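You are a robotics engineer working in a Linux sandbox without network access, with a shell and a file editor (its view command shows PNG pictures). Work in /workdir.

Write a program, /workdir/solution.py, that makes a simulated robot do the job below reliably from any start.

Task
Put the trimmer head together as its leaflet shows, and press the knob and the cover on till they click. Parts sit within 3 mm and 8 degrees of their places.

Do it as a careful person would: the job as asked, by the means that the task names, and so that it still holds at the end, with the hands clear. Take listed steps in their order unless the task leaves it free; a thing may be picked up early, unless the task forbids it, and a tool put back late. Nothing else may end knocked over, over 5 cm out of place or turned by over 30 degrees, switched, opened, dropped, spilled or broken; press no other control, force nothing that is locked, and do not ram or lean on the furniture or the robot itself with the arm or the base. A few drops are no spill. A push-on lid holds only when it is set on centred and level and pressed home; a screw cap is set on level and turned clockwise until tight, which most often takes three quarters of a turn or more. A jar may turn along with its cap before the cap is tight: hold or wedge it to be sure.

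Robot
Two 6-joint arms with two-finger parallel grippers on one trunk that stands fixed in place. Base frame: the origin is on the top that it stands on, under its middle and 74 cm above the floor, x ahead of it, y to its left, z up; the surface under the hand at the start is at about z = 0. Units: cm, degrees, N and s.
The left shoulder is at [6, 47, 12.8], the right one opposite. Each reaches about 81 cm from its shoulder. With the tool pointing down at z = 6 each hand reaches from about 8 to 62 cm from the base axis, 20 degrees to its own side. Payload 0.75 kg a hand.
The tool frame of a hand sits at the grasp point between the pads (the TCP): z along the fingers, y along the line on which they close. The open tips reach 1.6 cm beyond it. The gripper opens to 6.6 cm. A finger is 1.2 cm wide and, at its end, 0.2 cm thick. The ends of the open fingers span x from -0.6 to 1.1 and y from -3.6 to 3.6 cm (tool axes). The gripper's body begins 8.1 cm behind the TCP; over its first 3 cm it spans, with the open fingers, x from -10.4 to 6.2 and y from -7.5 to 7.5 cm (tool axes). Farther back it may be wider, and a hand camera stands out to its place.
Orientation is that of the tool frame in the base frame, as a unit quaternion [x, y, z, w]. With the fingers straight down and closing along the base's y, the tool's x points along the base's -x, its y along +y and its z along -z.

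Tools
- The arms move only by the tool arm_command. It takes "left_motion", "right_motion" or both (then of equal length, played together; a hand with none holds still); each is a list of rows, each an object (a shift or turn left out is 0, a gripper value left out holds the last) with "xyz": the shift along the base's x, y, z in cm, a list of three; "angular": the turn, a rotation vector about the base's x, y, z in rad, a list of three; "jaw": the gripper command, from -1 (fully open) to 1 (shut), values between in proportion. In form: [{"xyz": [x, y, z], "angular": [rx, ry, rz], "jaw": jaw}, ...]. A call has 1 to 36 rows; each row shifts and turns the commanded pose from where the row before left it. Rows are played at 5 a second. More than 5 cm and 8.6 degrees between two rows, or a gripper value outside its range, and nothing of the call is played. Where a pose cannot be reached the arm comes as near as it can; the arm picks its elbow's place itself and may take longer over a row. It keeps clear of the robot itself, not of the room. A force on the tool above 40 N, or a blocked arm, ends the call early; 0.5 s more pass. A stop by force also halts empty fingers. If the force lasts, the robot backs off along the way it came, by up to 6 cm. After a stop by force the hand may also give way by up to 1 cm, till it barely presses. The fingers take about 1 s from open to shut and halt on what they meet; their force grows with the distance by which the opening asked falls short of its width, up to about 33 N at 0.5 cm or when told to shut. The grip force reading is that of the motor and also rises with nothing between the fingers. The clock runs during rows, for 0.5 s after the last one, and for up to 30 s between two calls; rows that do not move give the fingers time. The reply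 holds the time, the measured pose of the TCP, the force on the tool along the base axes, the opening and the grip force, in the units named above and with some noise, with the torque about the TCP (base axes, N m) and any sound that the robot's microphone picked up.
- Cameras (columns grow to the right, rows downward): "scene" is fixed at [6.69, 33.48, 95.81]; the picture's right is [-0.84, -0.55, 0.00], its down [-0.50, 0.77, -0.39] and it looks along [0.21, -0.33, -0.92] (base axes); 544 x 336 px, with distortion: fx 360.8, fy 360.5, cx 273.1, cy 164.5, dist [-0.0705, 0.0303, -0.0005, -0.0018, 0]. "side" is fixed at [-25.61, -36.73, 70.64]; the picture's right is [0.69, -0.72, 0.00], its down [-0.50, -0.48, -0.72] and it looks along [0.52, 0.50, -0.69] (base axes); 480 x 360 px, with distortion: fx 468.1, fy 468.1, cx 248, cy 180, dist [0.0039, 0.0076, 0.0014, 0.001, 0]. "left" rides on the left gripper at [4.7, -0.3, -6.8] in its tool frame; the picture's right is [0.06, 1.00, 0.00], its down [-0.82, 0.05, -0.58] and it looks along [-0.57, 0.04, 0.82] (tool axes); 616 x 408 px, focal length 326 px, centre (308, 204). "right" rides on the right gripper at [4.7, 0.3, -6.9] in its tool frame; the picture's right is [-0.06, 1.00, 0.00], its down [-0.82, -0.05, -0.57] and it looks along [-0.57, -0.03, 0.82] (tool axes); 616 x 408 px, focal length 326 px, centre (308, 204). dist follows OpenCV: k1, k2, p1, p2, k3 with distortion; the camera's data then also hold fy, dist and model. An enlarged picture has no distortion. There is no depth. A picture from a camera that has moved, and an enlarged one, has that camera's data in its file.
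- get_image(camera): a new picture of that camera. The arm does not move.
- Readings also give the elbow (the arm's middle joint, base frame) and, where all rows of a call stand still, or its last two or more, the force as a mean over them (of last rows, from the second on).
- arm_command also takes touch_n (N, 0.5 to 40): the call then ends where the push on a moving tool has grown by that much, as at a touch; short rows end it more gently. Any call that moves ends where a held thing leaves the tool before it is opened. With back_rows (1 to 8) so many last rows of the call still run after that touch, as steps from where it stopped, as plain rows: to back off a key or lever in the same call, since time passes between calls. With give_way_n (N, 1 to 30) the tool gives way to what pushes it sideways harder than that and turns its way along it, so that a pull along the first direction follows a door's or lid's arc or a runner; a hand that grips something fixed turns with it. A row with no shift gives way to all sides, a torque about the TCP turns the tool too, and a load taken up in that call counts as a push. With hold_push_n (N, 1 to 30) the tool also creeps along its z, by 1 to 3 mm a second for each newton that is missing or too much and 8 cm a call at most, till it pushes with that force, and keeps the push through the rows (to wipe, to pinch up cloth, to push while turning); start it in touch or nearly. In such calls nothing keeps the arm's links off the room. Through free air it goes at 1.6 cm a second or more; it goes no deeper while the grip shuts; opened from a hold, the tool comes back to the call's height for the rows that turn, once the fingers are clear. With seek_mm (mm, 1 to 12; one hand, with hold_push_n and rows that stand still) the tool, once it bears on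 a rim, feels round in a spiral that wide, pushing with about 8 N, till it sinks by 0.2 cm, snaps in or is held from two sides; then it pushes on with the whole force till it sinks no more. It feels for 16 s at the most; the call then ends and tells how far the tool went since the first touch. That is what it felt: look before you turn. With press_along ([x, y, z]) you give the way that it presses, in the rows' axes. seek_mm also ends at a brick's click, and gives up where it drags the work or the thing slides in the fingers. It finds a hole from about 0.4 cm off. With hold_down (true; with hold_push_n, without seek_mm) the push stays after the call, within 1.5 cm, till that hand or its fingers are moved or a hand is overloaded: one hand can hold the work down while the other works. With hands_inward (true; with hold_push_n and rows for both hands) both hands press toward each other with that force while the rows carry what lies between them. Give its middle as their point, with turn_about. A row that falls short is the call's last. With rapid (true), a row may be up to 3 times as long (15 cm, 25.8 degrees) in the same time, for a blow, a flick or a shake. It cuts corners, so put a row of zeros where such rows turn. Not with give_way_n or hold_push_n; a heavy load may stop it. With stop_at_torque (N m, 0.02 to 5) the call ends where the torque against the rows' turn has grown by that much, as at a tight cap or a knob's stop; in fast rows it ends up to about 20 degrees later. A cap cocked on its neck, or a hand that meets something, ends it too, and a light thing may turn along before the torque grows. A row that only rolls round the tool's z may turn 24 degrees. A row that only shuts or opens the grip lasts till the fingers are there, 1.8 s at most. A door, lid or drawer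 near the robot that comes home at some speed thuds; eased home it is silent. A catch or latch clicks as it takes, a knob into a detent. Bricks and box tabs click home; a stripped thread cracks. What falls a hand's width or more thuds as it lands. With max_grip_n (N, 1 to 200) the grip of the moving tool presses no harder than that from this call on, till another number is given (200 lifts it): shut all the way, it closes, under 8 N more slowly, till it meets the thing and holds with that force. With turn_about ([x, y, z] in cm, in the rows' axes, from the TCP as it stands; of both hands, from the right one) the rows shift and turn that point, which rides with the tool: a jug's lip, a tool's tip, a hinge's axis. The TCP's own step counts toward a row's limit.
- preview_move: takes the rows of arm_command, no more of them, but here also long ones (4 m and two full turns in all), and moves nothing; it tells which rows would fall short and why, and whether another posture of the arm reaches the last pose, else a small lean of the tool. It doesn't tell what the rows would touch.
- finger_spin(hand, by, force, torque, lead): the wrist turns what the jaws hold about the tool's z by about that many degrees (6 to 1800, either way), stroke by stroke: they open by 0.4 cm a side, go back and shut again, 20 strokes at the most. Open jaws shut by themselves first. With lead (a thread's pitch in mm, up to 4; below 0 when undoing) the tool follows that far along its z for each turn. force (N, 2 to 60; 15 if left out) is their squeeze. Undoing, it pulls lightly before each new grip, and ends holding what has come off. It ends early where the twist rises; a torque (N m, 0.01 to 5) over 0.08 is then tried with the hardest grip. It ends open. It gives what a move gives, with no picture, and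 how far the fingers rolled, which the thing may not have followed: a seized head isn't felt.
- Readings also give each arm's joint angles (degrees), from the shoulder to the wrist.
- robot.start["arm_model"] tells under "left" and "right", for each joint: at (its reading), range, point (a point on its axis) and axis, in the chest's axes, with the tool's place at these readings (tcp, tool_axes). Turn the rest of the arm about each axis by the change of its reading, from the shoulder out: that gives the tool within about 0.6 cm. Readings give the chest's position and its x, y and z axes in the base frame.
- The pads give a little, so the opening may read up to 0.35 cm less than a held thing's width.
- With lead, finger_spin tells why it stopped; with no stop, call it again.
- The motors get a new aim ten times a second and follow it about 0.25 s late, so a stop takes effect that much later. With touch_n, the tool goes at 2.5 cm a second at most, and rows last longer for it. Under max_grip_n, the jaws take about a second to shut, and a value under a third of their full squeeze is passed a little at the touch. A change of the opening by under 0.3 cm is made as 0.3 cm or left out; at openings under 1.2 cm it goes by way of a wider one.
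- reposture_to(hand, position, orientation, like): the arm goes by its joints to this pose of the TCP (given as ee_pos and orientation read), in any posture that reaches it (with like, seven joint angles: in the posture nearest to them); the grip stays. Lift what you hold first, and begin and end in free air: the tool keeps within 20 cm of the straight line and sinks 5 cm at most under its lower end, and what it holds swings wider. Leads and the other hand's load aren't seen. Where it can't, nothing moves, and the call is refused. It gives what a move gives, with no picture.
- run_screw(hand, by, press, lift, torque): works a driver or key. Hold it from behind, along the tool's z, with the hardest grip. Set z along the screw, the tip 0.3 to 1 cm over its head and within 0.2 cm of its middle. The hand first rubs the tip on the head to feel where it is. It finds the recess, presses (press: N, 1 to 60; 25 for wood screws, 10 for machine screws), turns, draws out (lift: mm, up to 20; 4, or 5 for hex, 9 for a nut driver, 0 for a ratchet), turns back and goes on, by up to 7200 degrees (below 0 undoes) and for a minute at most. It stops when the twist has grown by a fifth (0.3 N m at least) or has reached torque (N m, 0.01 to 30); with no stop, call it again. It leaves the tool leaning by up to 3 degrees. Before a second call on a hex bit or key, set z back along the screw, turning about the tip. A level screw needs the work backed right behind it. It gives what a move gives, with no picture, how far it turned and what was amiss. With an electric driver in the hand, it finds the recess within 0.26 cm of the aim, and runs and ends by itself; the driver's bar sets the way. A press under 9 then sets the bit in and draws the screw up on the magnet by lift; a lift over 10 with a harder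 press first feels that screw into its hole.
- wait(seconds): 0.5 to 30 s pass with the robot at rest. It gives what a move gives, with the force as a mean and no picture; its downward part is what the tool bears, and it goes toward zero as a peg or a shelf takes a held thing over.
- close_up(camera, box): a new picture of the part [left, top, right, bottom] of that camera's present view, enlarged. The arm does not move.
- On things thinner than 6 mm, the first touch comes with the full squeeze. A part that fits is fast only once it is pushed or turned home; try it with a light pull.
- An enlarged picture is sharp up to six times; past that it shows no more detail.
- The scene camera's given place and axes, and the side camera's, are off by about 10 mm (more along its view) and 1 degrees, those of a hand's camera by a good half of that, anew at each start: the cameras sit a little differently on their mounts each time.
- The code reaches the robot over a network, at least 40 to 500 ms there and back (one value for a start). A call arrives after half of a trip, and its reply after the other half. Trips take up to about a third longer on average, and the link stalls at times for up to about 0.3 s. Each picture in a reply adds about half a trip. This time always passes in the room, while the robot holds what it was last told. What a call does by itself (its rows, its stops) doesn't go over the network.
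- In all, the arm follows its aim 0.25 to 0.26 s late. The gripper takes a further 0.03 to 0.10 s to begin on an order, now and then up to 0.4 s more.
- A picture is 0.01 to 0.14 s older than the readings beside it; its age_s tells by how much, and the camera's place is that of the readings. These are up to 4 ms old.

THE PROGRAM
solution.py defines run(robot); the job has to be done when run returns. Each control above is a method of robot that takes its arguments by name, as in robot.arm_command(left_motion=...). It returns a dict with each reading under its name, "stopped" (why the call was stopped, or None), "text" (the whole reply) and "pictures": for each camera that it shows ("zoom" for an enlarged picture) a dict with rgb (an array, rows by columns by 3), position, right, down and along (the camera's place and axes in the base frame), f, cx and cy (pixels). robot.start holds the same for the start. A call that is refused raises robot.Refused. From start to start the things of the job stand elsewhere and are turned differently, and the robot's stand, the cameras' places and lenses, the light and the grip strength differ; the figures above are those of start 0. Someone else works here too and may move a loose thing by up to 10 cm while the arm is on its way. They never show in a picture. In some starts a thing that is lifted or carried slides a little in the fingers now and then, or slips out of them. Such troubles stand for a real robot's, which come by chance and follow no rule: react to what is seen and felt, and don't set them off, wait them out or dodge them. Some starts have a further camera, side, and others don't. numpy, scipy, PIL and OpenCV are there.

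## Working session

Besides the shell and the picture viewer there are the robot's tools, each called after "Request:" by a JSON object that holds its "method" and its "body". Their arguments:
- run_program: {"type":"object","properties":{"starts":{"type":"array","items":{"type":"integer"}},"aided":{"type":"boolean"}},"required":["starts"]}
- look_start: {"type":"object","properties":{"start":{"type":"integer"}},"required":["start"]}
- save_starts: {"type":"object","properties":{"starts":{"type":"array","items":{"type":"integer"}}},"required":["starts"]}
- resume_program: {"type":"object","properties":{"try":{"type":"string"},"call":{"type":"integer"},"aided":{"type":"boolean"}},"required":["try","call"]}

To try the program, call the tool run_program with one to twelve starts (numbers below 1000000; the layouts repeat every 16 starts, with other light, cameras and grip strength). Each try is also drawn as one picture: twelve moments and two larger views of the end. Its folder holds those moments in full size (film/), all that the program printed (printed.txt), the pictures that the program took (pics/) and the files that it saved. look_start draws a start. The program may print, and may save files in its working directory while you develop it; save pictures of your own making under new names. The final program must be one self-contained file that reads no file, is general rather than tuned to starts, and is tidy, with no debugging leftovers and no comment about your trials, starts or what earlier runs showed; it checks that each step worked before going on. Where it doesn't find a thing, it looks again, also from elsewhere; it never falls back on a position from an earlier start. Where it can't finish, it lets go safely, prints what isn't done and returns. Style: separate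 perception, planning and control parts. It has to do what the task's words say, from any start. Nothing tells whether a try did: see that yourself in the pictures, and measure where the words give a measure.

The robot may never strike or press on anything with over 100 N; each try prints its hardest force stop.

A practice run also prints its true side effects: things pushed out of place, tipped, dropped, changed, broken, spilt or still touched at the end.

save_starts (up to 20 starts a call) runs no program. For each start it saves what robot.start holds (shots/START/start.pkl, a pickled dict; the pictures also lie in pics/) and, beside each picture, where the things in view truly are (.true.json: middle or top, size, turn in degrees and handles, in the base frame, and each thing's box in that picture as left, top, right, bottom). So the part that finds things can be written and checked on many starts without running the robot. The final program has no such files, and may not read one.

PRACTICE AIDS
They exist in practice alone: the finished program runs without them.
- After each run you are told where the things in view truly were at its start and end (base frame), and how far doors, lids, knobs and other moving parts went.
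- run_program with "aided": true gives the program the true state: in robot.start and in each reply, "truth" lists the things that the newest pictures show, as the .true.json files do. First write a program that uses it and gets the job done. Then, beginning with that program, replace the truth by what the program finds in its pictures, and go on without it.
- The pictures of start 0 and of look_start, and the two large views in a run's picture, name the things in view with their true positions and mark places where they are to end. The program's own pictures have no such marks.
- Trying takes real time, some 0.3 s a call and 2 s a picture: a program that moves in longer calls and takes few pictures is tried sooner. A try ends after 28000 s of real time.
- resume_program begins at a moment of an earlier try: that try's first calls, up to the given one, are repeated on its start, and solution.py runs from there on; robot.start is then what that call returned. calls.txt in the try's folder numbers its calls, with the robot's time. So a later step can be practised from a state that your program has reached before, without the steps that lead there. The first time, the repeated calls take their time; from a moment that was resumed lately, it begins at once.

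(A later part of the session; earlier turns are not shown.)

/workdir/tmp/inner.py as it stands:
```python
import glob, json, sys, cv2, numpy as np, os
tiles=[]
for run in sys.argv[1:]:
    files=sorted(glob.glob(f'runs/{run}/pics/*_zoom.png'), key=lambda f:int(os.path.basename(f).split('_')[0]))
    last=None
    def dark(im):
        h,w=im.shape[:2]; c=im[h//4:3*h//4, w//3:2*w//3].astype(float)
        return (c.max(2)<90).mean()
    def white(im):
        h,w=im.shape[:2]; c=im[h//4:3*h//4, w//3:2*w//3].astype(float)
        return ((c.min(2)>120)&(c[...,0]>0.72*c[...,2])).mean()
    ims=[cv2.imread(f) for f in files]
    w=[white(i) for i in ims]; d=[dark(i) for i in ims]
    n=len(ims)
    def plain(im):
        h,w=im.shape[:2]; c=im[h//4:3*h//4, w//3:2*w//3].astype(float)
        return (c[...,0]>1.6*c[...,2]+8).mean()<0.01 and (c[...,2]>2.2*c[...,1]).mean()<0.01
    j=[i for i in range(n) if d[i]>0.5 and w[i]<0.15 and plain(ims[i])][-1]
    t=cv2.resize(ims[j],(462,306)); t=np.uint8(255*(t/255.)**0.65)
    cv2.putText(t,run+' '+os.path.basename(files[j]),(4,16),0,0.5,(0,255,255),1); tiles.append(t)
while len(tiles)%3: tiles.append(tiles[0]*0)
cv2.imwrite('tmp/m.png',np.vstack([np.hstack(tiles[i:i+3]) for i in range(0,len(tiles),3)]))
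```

View /workdir/tmp/m.png

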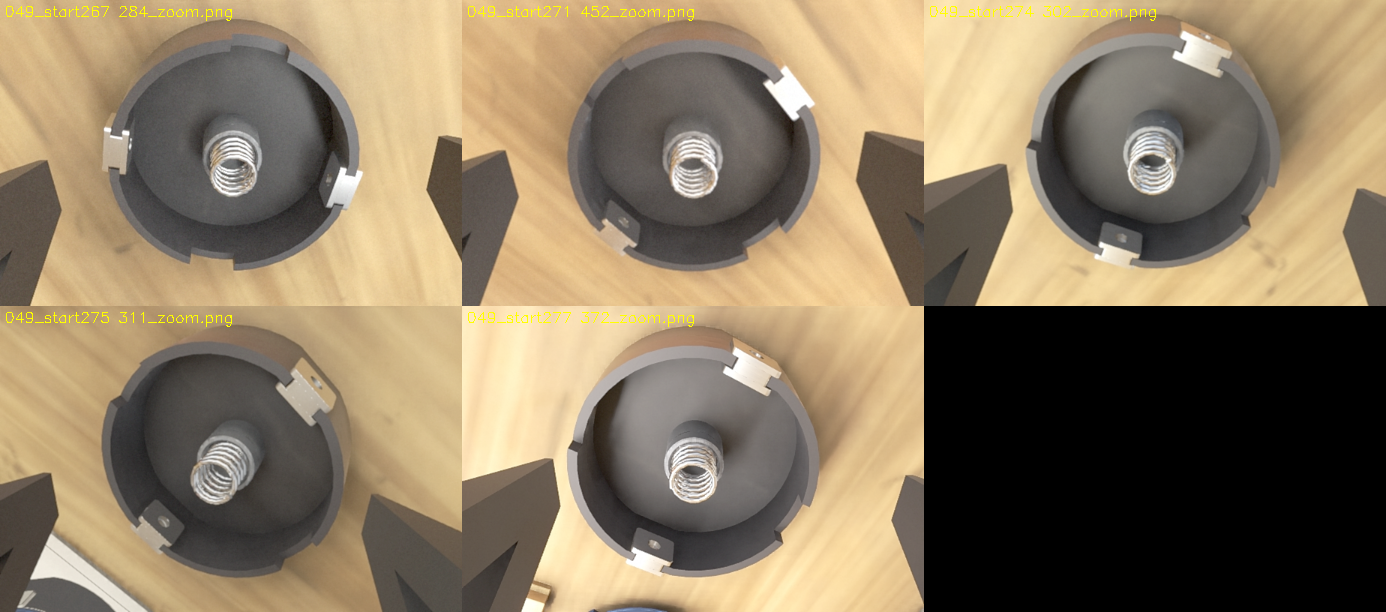

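View /workdir/runs/049_start269/film.png

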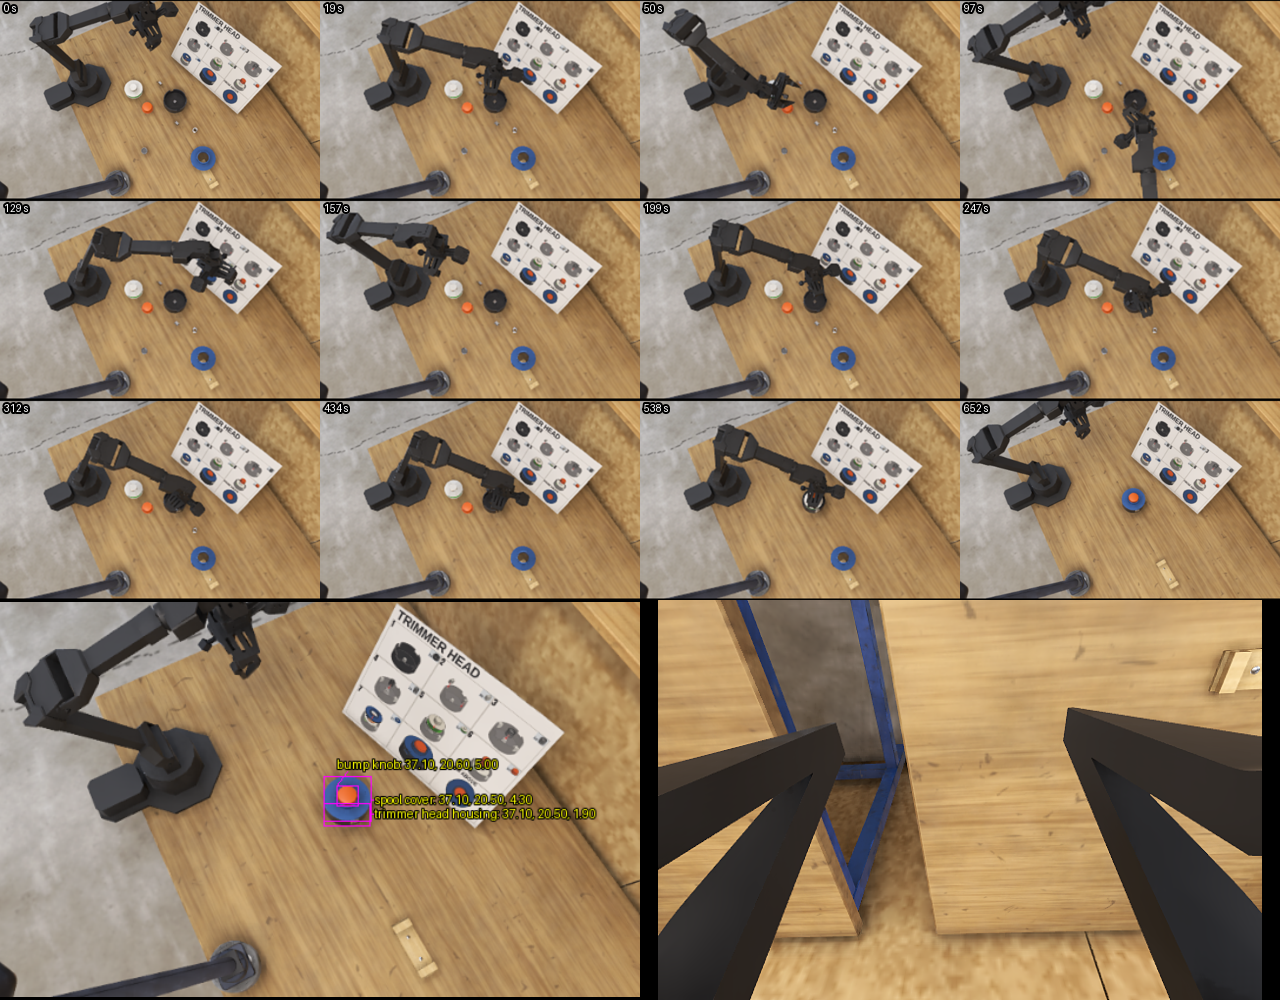

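Request:
{"method": "run_program", "body": {"starts": [278,279,280,281,282,283,284,285,286,287,288,289]}}

```text
start 278: the program ran to its end; ended at 824 s after 474 calls; force stops 0; side effects: none; picture: runs/050_start278/film.png
truly, at the start (base frame, cm): trimmer head housing middle [32.0, 12.8, 1.9], turned 171.0 degrees; line eyelet middle [23.3, -0.7, 0.9], turned 109.0 degrees; line eyelet middle [15.4, 10.4, 0.9], turned -45.0 degrees; drive hub middle [10.6, -1.7, 1.1], turned 42.0 degrees; bump spring middle [10.0, 6.4, 1.3], turned 0.0 degrees; wound spool middle [23.3, 27.8, 2.2], turned 116.0 degrees; bump knob middle [30.0, 1.2, 1.4], turned -69.0 degrees; spool cover middle [27.0, -24.5, 1.6], turned -111.0 degrees; trimmer head leaflet middle [54.8, -5.5, 13.3], turned -94.0 degrees
truly, at the end (base frame, cm): trimmer head housing middle [31.9, 13.2, 1.9], turned 169.0 degrees; line eyelet middle [27.1, 14.2, 2.9], turned 169.0 degrees; line eyelet middle [36.6, 12.3, 2.9], turned -12.0 degrees; wound spool middle [31.9, 13.2, 3.1], turned 104.0 degrees; bump knob middle [31.9, 13.2, 5.0], turned -67.0 degrees; spool cover middle [31.9, 13.2, 4.3], turned -12.0 degrees
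The trimmer head is together.

start 279: the program ran to its end; ended at 729 s after 440 calls; force stops 0; side effects: none; picture: runs/050_start279/film.png
truly, at the start (base frame, cm): trimmer head housing middle [36.6, 23.9, 1.9], turned -48.0 degrees; line eyelet middle [16.7, 9.5, 0.9], turned 106.0 degrees; line eyelet middle [22.5, 22.8, 0.9], turned 59.0 degrees; drive hub middle [44.1, 5.7, 1.1], turned -92.0 degrees; bump spring middle [33.9, 11.0, 1.3], turned 137.0 degrees; wound spool middle [22.0, 39.9, 2.2], turned -73.0 degrees; bump knob middle [32.4, 2.3, 1.4], turned 74.0 degrees; spool cover middle [28.9, -22.5, 1.4], turned -78.0 degrees; trimmer head leaflet middle [59.2, -7.7, 13.3], turned -83.0 degrees
truly, at the end (base frame, cm): trimmer head housing middle [36.5, 24.4, 1.9], turned -48.0 degrees; line eyelet middle [39.8, 20.8, 2.9], turned 132.0 degrees; wound spool middle [36.5, 24.4, 3.1], turned -122.0 degrees; bump knob middle [36.5, 24.4, 5.0], turned 101.0 degrees; spool cover middle [36.5, 24.4, 4.3], turned -49.0 degrees
The trimmer head is together.

start 280: the program ran to its end; ended at 760 s after 375 calls; force stops 0; side effects: none; picture: runs/050_start280/film.png
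truly, at the start (base frame, cm): trimmer head housing middle [32.0, 1.1, 1.9], turned 97.0 degrees; line eyelet middle [33.3, 29.2, 0.9], turned -65.0 degrees; line eyelet middle [24.3, 12.2, 0.9], turned -119.0 degrees; drive hub middle [21.5, -1.9, 1.1], turned -45.0 degrees; bump spring middle [21.5, 4.9, 1.3], turned -169.0 degrees; wound spool middle [42.1, 17.5, 2.2], turned 107.0 degrees; bump knob middle [27.1, -15.0, 1.4], turned -81.0 degrees; spool cover middle [39.9, -14.0, 1.3], turned 111.0 degrees; trimmer head leaflet middle [61.6, -4.5, 13.3], turned -85.0 degrees
truly, at the end (base frame, cm): trimmer head housing middle [32.0, 1.4, 1.9], turned 97.0 degrees; line eyelet middle [31.4, 6.2, 2.9], turned -83.0 degrees; line eyelet middle [32.6, -3.4, 2.9], turned -84.0 degrees; drive hub middle [32.0, 1.4, 1.5], turned -23.0 degrees; bump spring middle [31.9, 1.3, 3.1], turned -143.0 degrees; wound spool middle [32.0, 1.3, 3.1], turned 99.0 degrees; bump knob middle [32.0, 1.3, 5.0], turned -74.0 degrees; spool cover middle [32.0, 1.4, 4.3], turned 97.0 degrees
The trimmer head is together.

start 281: the program ran to its end; ended at 894 s after 474 calls; force stops 0; side effects: none; picture: runs/050_start281/film.png
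truly, at the start (base frame, cm): trimmer head housing middle [17.0, -6.2, 1.9], turned 37.0 degrees; line eyelet middle [24.6, 22.7, 0.9], turned 103.0 degrees; line eyelet middle [12.5, -17.2, 0.9], turned 162.0 degrees; drive hub middle [22.9, 4.6, 1.1], turned -99.0 degrees; bump spring middle [27.6, -21.3, 1.3], turned -51.0 degrees; wound spool middle [8.4, 17.8, 2.2], turned 153.0 degrees; bump knob middle [20.1, -18.1, 1.4], turned -174.0 degrees; spool cover middle [3.2, -29.9, 1.3], turned -131.0 degrees; trimmer head leaflet middle [48.8, 1.1, 13.3], turned -89.0 degrees
truly, at the end (base frame, cm): trimmer head housing middle [16.7, -5.8, 1.9], turned 36.0 degrees; line eyelet middle [12.8, -8.6, 2.9], turned -144.0 degrees; line eyelet middle [20.6, -3.0, 2.9], turned 36.0 degrees; wound spool middle [16.8, -5.8, 3.1], turned 159.0 degrees; bump knob middle [16.8, -5.8, 5.0], turned -168.0 degrees; spool cover middle [16.7, -5.8, 4.3], turned -143.0 degrees
The trimmer head is together.

start 282: the program ran to its end; ended at 616 s after 367 calls; force stops 0; side effects: none; picture: runs/050_start282/film.png
truly, at the start (base frame, cm): trimmer head housing middle [28.8, 11.1, 1.9], turned -78.0 degrees; line eyelet middle [19.6, 10.0, 0.9], turned 81.0 degrees; line eyelet middle [39.2, 27.8, 0.9], turned 120.0 degrees; drive hub middle [28.5, 20.6, 1.1], turned -24.0 degrees; bump spring middle [15.5, 0.9, 1.3], turned 40.0 degrees; wound spool middle [19.9, 36.8, 2.2], turned 112.0 degrees; bump knob middle [39.1, -9.1, 1.4], turned 68.0 degrees; spool cover middle [25.1, -24.4, 1.5], turned -37.0 degrees; trimmer head leaflet middle [58.6, 10.4, 13.3], turned -96.0 degrees
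truly, at the end (base frame, cm): trimmer head housing middle [28.8, 10.6, 1.9], turned -79.0 degrees; line eyelet middle [27.9, 15.4, 2.9], turned 101.0 degrees; line eyelet middle [29.8, 5.8, 2.9], turned 101.0 degrees; drive hub middle [28.8, 10.6, 1.5], turned -19.0 degrees; bump spring middle [28.9, 10.5, 3.1], turned -19.0 degrees; wound spool middle [28.9, 10.5, 3.1], turned 100.0 degrees; bump knob middle [28.9, 10.5, 5.0], turned 95.0 degrees; spool cover middle [28.8, 10.6, 4.3], turned -78.0 degrees
The trimmer head is together.

start 283: the program ran to its end; ended at 701 s after 449 calls; force stops 0; side effects: none; picture: runs/050_start283/film.png
truly, at the start (base frame, cm): trimmer head housing middle [25.8, 6.9, 1.9], turned -32.0 degrees; line eyelet middle [11.1, 29.5, 0.9], turned -71.0 degrees; line eyelet middle [36.3, 27.4, 0.9], turned -91.0 degrees; drive hub middle [22.3, 31.0, 1.1], turned 158.0 degrees; bump spring middle [45.6, 0.4, 1.3], turned -55.0 degrees; wound spool middle [41.9, 43.9, 2.2], turned 6.0 degrees; bump knob middle [21.4, -10.1, 1.4], turned 153.0 degrees; spool cover middle [43.7, -18.0, 1.3], turned 83.0 degrees; trimmer head leaflet middle [67.4, 7.6, 13.3], turned -84.0 degrees
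truly, at the end (base frame, cm): trimmer head housing middle [25.2, 6.4, 1.9], turned -34.0 degrees; line eyelet middle [29.2, 3.7, 2.9], turned -34.0 degrees; line eyelet middle [21.2, 9.1, 2.9], turned 146.0 degrees; drive hub middle [25.2, 6.4, 1.5], turned 146.0 degrees; bump spring middle [25.2, 6.5, 3.1], turned -40.0 degrees; wound spool middle [25.2, 6.4, 3.1], turned -44.0 degrees; bump knob middle [25.2, 6.4, 5.0], turned -166.0 degrees; spool cover middle [25.2, 6.4, 4.3], turned 147.0 degrees
Taking a step up again: the eyelet is not where it was
The trimmer head is together.

start 284: the program ran to its end; ended at 747 s after 446 calls; force stops 0; side effects: none; picture: runs/050_start284/film.png
truly, at the start (base frame, cm): trimmer head housing middle [34.1, 4.0, 1.9], turned -91.0 degrees; line eyelet middle [28.0, -10.7, 0.9], turned 64.0 degrees; line eyelet middle [18.0, 14.3, 0.9], turned -79.0 degrees; drive hub middle [14.3, 19.4, 1.1], turned 172.0 degrees; bump spring middle [32.1, -6.5, 1.3], turned -105.0 degrees; wound spool middle [24.2, 29.4, 2.2], turned 172.0 degrees; bump knob middle [11.5, -12.2, 1.4], turned 117.0 degrees; spool cover middle [50.2, -23.8, 1.3], turned -173.0 degrees; trimmer head leaflet middle [61.3, 8.5, 13.3], turned -72.0 degrees
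truly, at the end (base frame, cm): trimmer head housing middle [34.0, 4.2, 1.9], turned -93.0 degrees; line eyelet middle [33.7, -0.7, 2.9], turned 87.0 degrees; line eyelet middle [34.3, 9.0, 2.9], turned -93.0 degrees; drive hub middle [34.0, 4.2, 1.5], turned 147.0 degrees; bump spring middle [34.0, 4.3, 3.1], turned -102.0 degrees; wound spool middle [34.0, 4.2, 3.1], turned 162.0 degrees; bump knob middle [34.0, 4.2, 5.0], turned 54.0 degrees; spool cover middle [34.0, 4.2, 4.3], turned -93.0 degrees
The trimmer head is together.

start 285: the program ran to its end; ended at 678 s after 415 calls; force stops 0; side effects: none; picture: runs/050_start285/film.png
truly, at the start (base frame, cm): trimmer head housing middle [37.6, 20.0, 1.9], turned -102.0 degrees; line eyelet middle [33.4, 10.8, 0.9], turned 20.0 degrees; line eyelet middle [36.1, 31.2, 0.9], turned -166.0 degrees; drive hub middle [15.4, 6.7, 1.1], turned -111.0 degrees; bump spring middle [38.8, 4.3, 1.3], turned -152.0 degrees; wound spool middle [23.9, 34.2, 2.2], turned -144.0 degrees; bump knob middle [25.4, 23.5, 1.4], turned 90.0 degrees; spool cover middle [35.7, -7.6, 1.4], turned 91.0 degrees; trimmer head leaflet middle [63.0, 24.4, 13.3], turned -74.0 degrees
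truly, at the end (base frame, cm): trimmer head housing middle [39.5, 14.9, 1.9], turned -100.0 degrees; line eyelet middle [38.6, 10.2, 2.9], turned 80.0 degrees; line eyelet middle [40.3, 19.7, 2.9], turned -101.0 degrees; drive hub middle [39.5, 14.9, 1.5], turned -100.0 degrees; bump spring middle [39.5, 14.9, 3.1], turned -143.0 degrees; wound spool middle [39.6, 15.0, 3.1], turned -153.0 degrees; bump knob middle [39.6, 15.0, 5.0], turned 94.0 degrees; spool cover middle [39.5, 14.9, 4.3], turned 80.0 degrees
The trimmer head is together.

start 286: the program ran to its end; ended at 667 s after 402 calls; force stops 0; side effects: none; picture: runs/050_start286/film.png
truly, at the start (base frame, cm): trimmer head housing middle [32.8, -1.2, 1.9], turned 166.0 degrees; line eyelet middle [17.3, -8.9, 0.9], turned 27.0 degrees; line eyelet middle [40.7, 38.5, 0.9], turned -2.0 degrees; drive hub middle [17.9, 7.7, 1.1], turned -75.0 degrees; bump spring middle [30.8, 36.2, 1.3], turned -19.0 degrees; wound spool middle [37.1, 26.2, 2.2], turned 147.0 degrees; bump knob middle [29.4, 11.1, 1.4], turned 12.0 degrees; spool cover middle [26.9, -25.0, 1.5], turned -10.0 degrees
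truly, at the end (base frame, cm): trimmer head housing middle [32.7, -1.2, 1.9], turned 165.0 degrees; line eyelet middle [37.4, -2.5, 2.9], turned -15.0 degrees; line eyelet middle [28.1, 0.1, 2.9], turned -16.0 degrees; drive hub middle [32.8, -1.1, 1.5], turned -15.0 degrees; bump spring middle [32.8, -1.1, 3.1], turned -56.0 degrees; wound spool middle [32.8, -1.1, 3.1], turned 129.0 degrees; bump knob middle [32.8, -1.1, 5.0], turned 12.0 degrees; spool cover middle [32.7, -1.2, 4.3], turned -15.0 degrees
The trimmer head is together.

start 287: the program ran to its end; ended at 1022 s after 531 calls; force stops 0; side effects: none; picture: runs/050_start287/film.png
truly, at the start (base frame, cm): trimmer head housing middle [16.7, -9.3, 1.9], turned 174.0 degrees; line eyelet middle [34.2, -4.2, 0.9], turned 166.0 degrees; line eyelet middle [31.2, -10.5, 0.9], turned -176.0 degrees; drive hub middle [11.3, 21.3, 1.1], turned 9.0 degrees; bump spring middle [24.3, 24.9, 1.3], turned -109.0 degrees; wound spool middle [24.3, 14.0, 2.2], turned 24.0 degrees; bump knob middle [5.1, 11.6, 1.4], turned 139.0 degrees; spool cover middle [6.1, -28.8, 1.3], turned -95.0 degrees; trimmer head leaflet middle [53.1, 9.3, 13.3], turned -76.0 degrees
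truly, at the end (base frame, cm): trimmer head housing middle [32.5, -15.2, 1.9], turned 61.0 degrees; line eyelet middle [34.8, -11.0, 2.9], turned 61.0 degrees; line eyelet middle [30.1, -19.5, 2.9], turned 61.0 degrees; wound spool middle [32.5, -15.2, 3.1], turned -5.0 degrees; bump knob middle [32.5, -15.2, 5.0], turned 124.0 degrees; spool cover middle [32.5, -15.2, 4.3], turned -120.0 degrees
Taking a step up again: the housing slipped out of the fingers
The trimmer head is together.

start 288: the program ran to its end; ended at 860 s after 450 calls; force stops 0; side effects: none; picture: runs/050_start288/film.png
truly, at the start (base frame, cm): trimmer head housing middle [32.8, -1.7, 1.9], turned -78.0 degrees; line eyelet middle [39.1, 20.3, 0.9], turned 9.0 degrees; line eyelet middle [16.6, 15.1, 0.9], turned -136.0 degrees; drive hub middle [23.3, 3.3, 1.1], turned 161.0 degrees; bump spring middle [29.5, 9.1, 1.3], turned 8.0 degrees; wound spool middle [21.3, 29.7, 2.2], turned -94.0 degrees; bump knob middle [43.9, -10.6, 1.4], turned -23.0 degrees; spool cover middle [15.0, -13.4, 1.3], turned -38.0 degrees; trimmer head leaflet middle [61.4, -5.8, 13.3], turned -98.0 degrees
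truly, at the end (base frame, cm): trimmer head housing middle [33.0, -2.5, 1.9], turned -65.0 degrees; line eyelet middle [31.0, 1.8, 2.9], turned 115.0 degrees; line eyelet middle [35.1, -6.9, 2.9], turned 115.0 degrees; drive hub middle [33.0, -2.5, 1.5], turned 175.0 degrees; bump spring middle [33.0, -2.6, 3.1], turned -7.0 degrees; wound spool middle [33.0, -2.5, 3.1], turned -120.0 degrees; bump knob middle [33.0, -2.5, 5.0], turned -12.0 degrees; spool cover middle [33.0, -2.5, 4.3], turned -64.0 degrees
The trimmer head is together.

start 289: the program ran to its end; ended at 912 s after 477 calls; force stops 0; side effects: none; picture: runs/050_start289/film.png
truly, at the start (base frame, cm): trimmer head housing middle [42.6, -3.3, 1.9], turned -144.0 degrees; line eyelet middle [47.8, 16.3, 0.9], turned 1.0 degrees; line eyelet middle [44.0, 12.2, 0.9], turned 146.0 degrees; drive hub middle [26.5, 26.7, 1.1], turned -114.0 degrees; bump spring middle [26.5, 12.5, 1.3], turned -118.0 degrees; wound spool middle [14.9, 8.1, 2.2], turned -93.0 degrees; bump knob middle [18.8, -10.4, 1.4], turned 20.0 degrees; spool cover middle [43.9, -19.7, 1.3], turned -31.0 degrees; trimmer head leaflet middle [64.9, 3.4, 13.3], turned -86.0 degrees
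truly, at the end (base frame, cm): trimmer head housing middle [42.3, -3.5, 1.9], turned -145.0 degrees; line eyelet middle [38.3, -6.3, 2.9], turned -145.0 degrees; line eyelet middle [46.2, -0.7, 2.9], turned -145.0 degrees; drive hub middle [42.2, -3.5, 1.5], turned 155.0 degrees; bump spring middle [42.3, -3.5, 3.1], turned -143.0 degrees; wound spool middle [42.2, -3.5, 3.1], turned -43.0 degrees; bump knob middle [42.2, -3.5, 5.0], turned -5.0 degrees; spool cover middle [42.3, -3.5, 4.3], turned 35.0 degrees
Taking a step up again: the hub is not where it was
The trimmer head is together.
```

```bash
cd /workdir && python3 tmp/inner.py 050_start278 050_start279 050_start281 050_start287 050_start285 050_start288; cmp solution.py runs/050_start289/solution.py && echo same
```

```text
same
```

View /workdir/tmp/m.png

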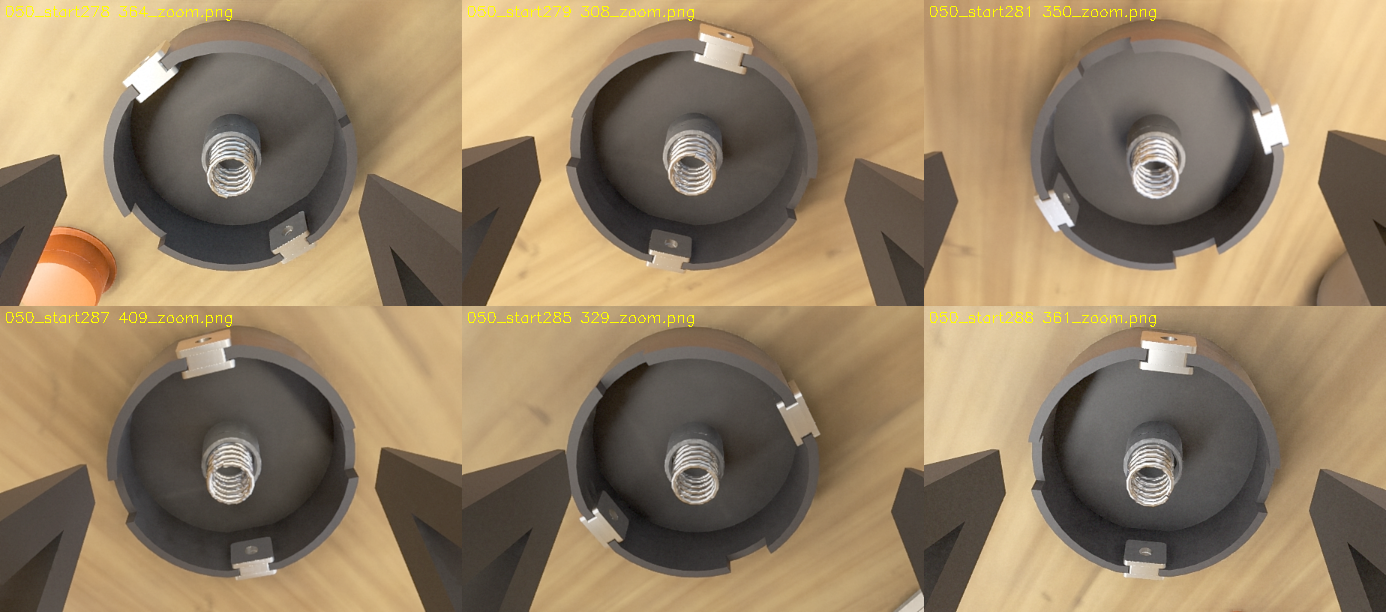

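View /workdir/runs/050_start287/film.png

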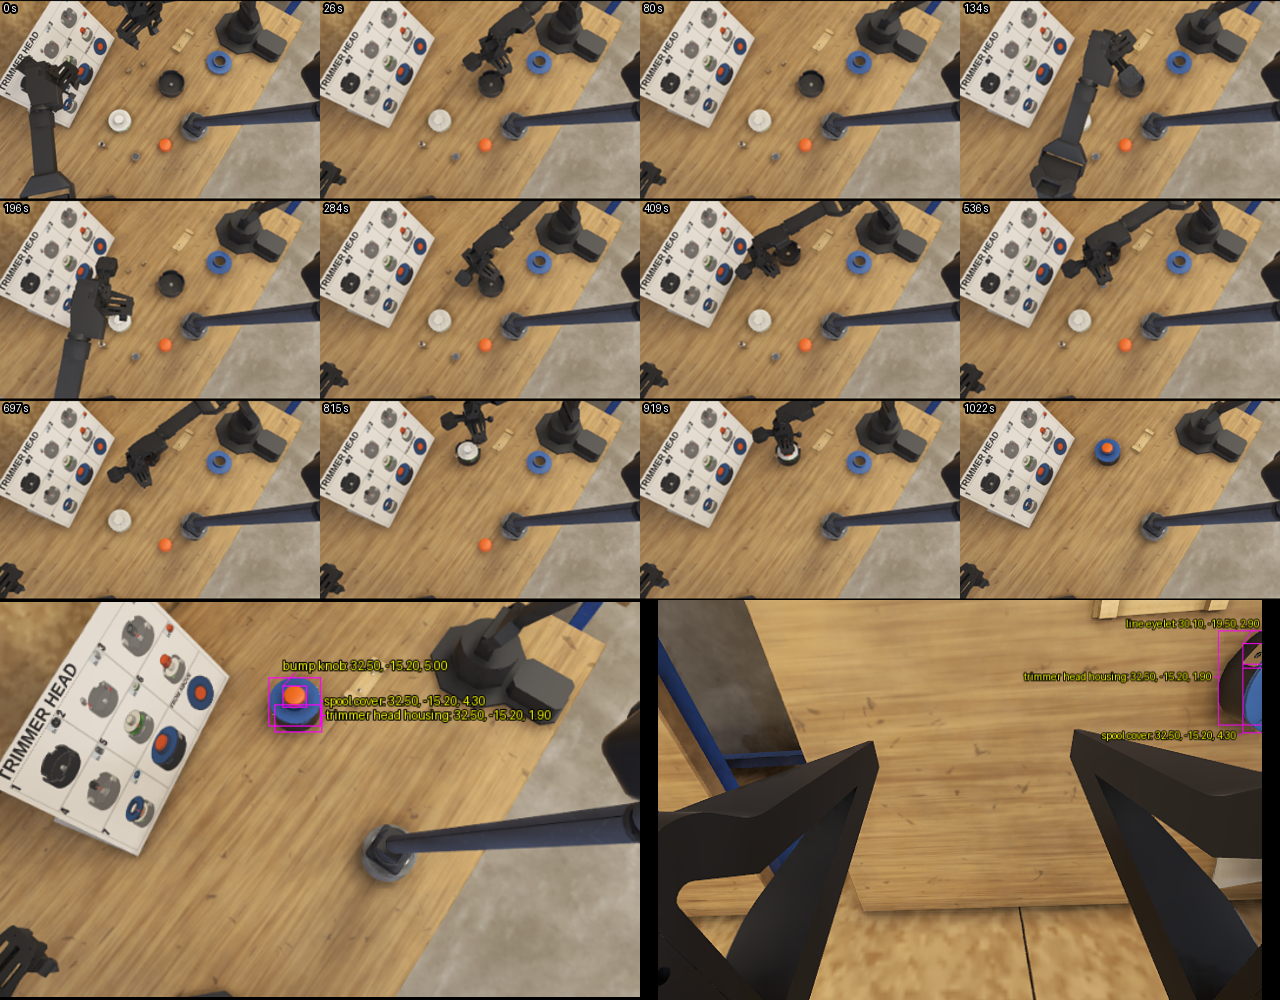

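View /workdir/runs/050_start285/film.png

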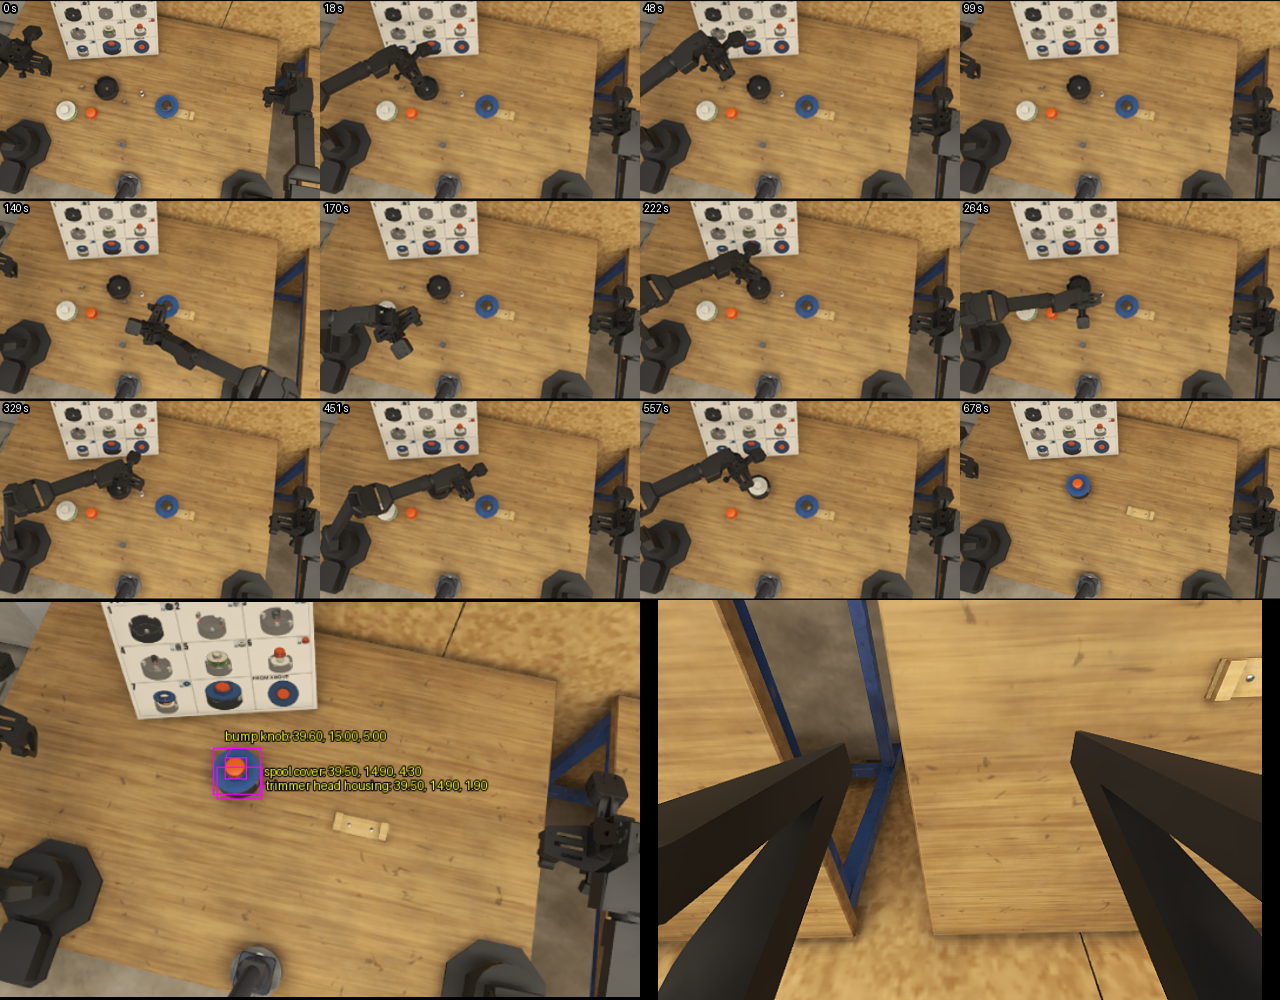

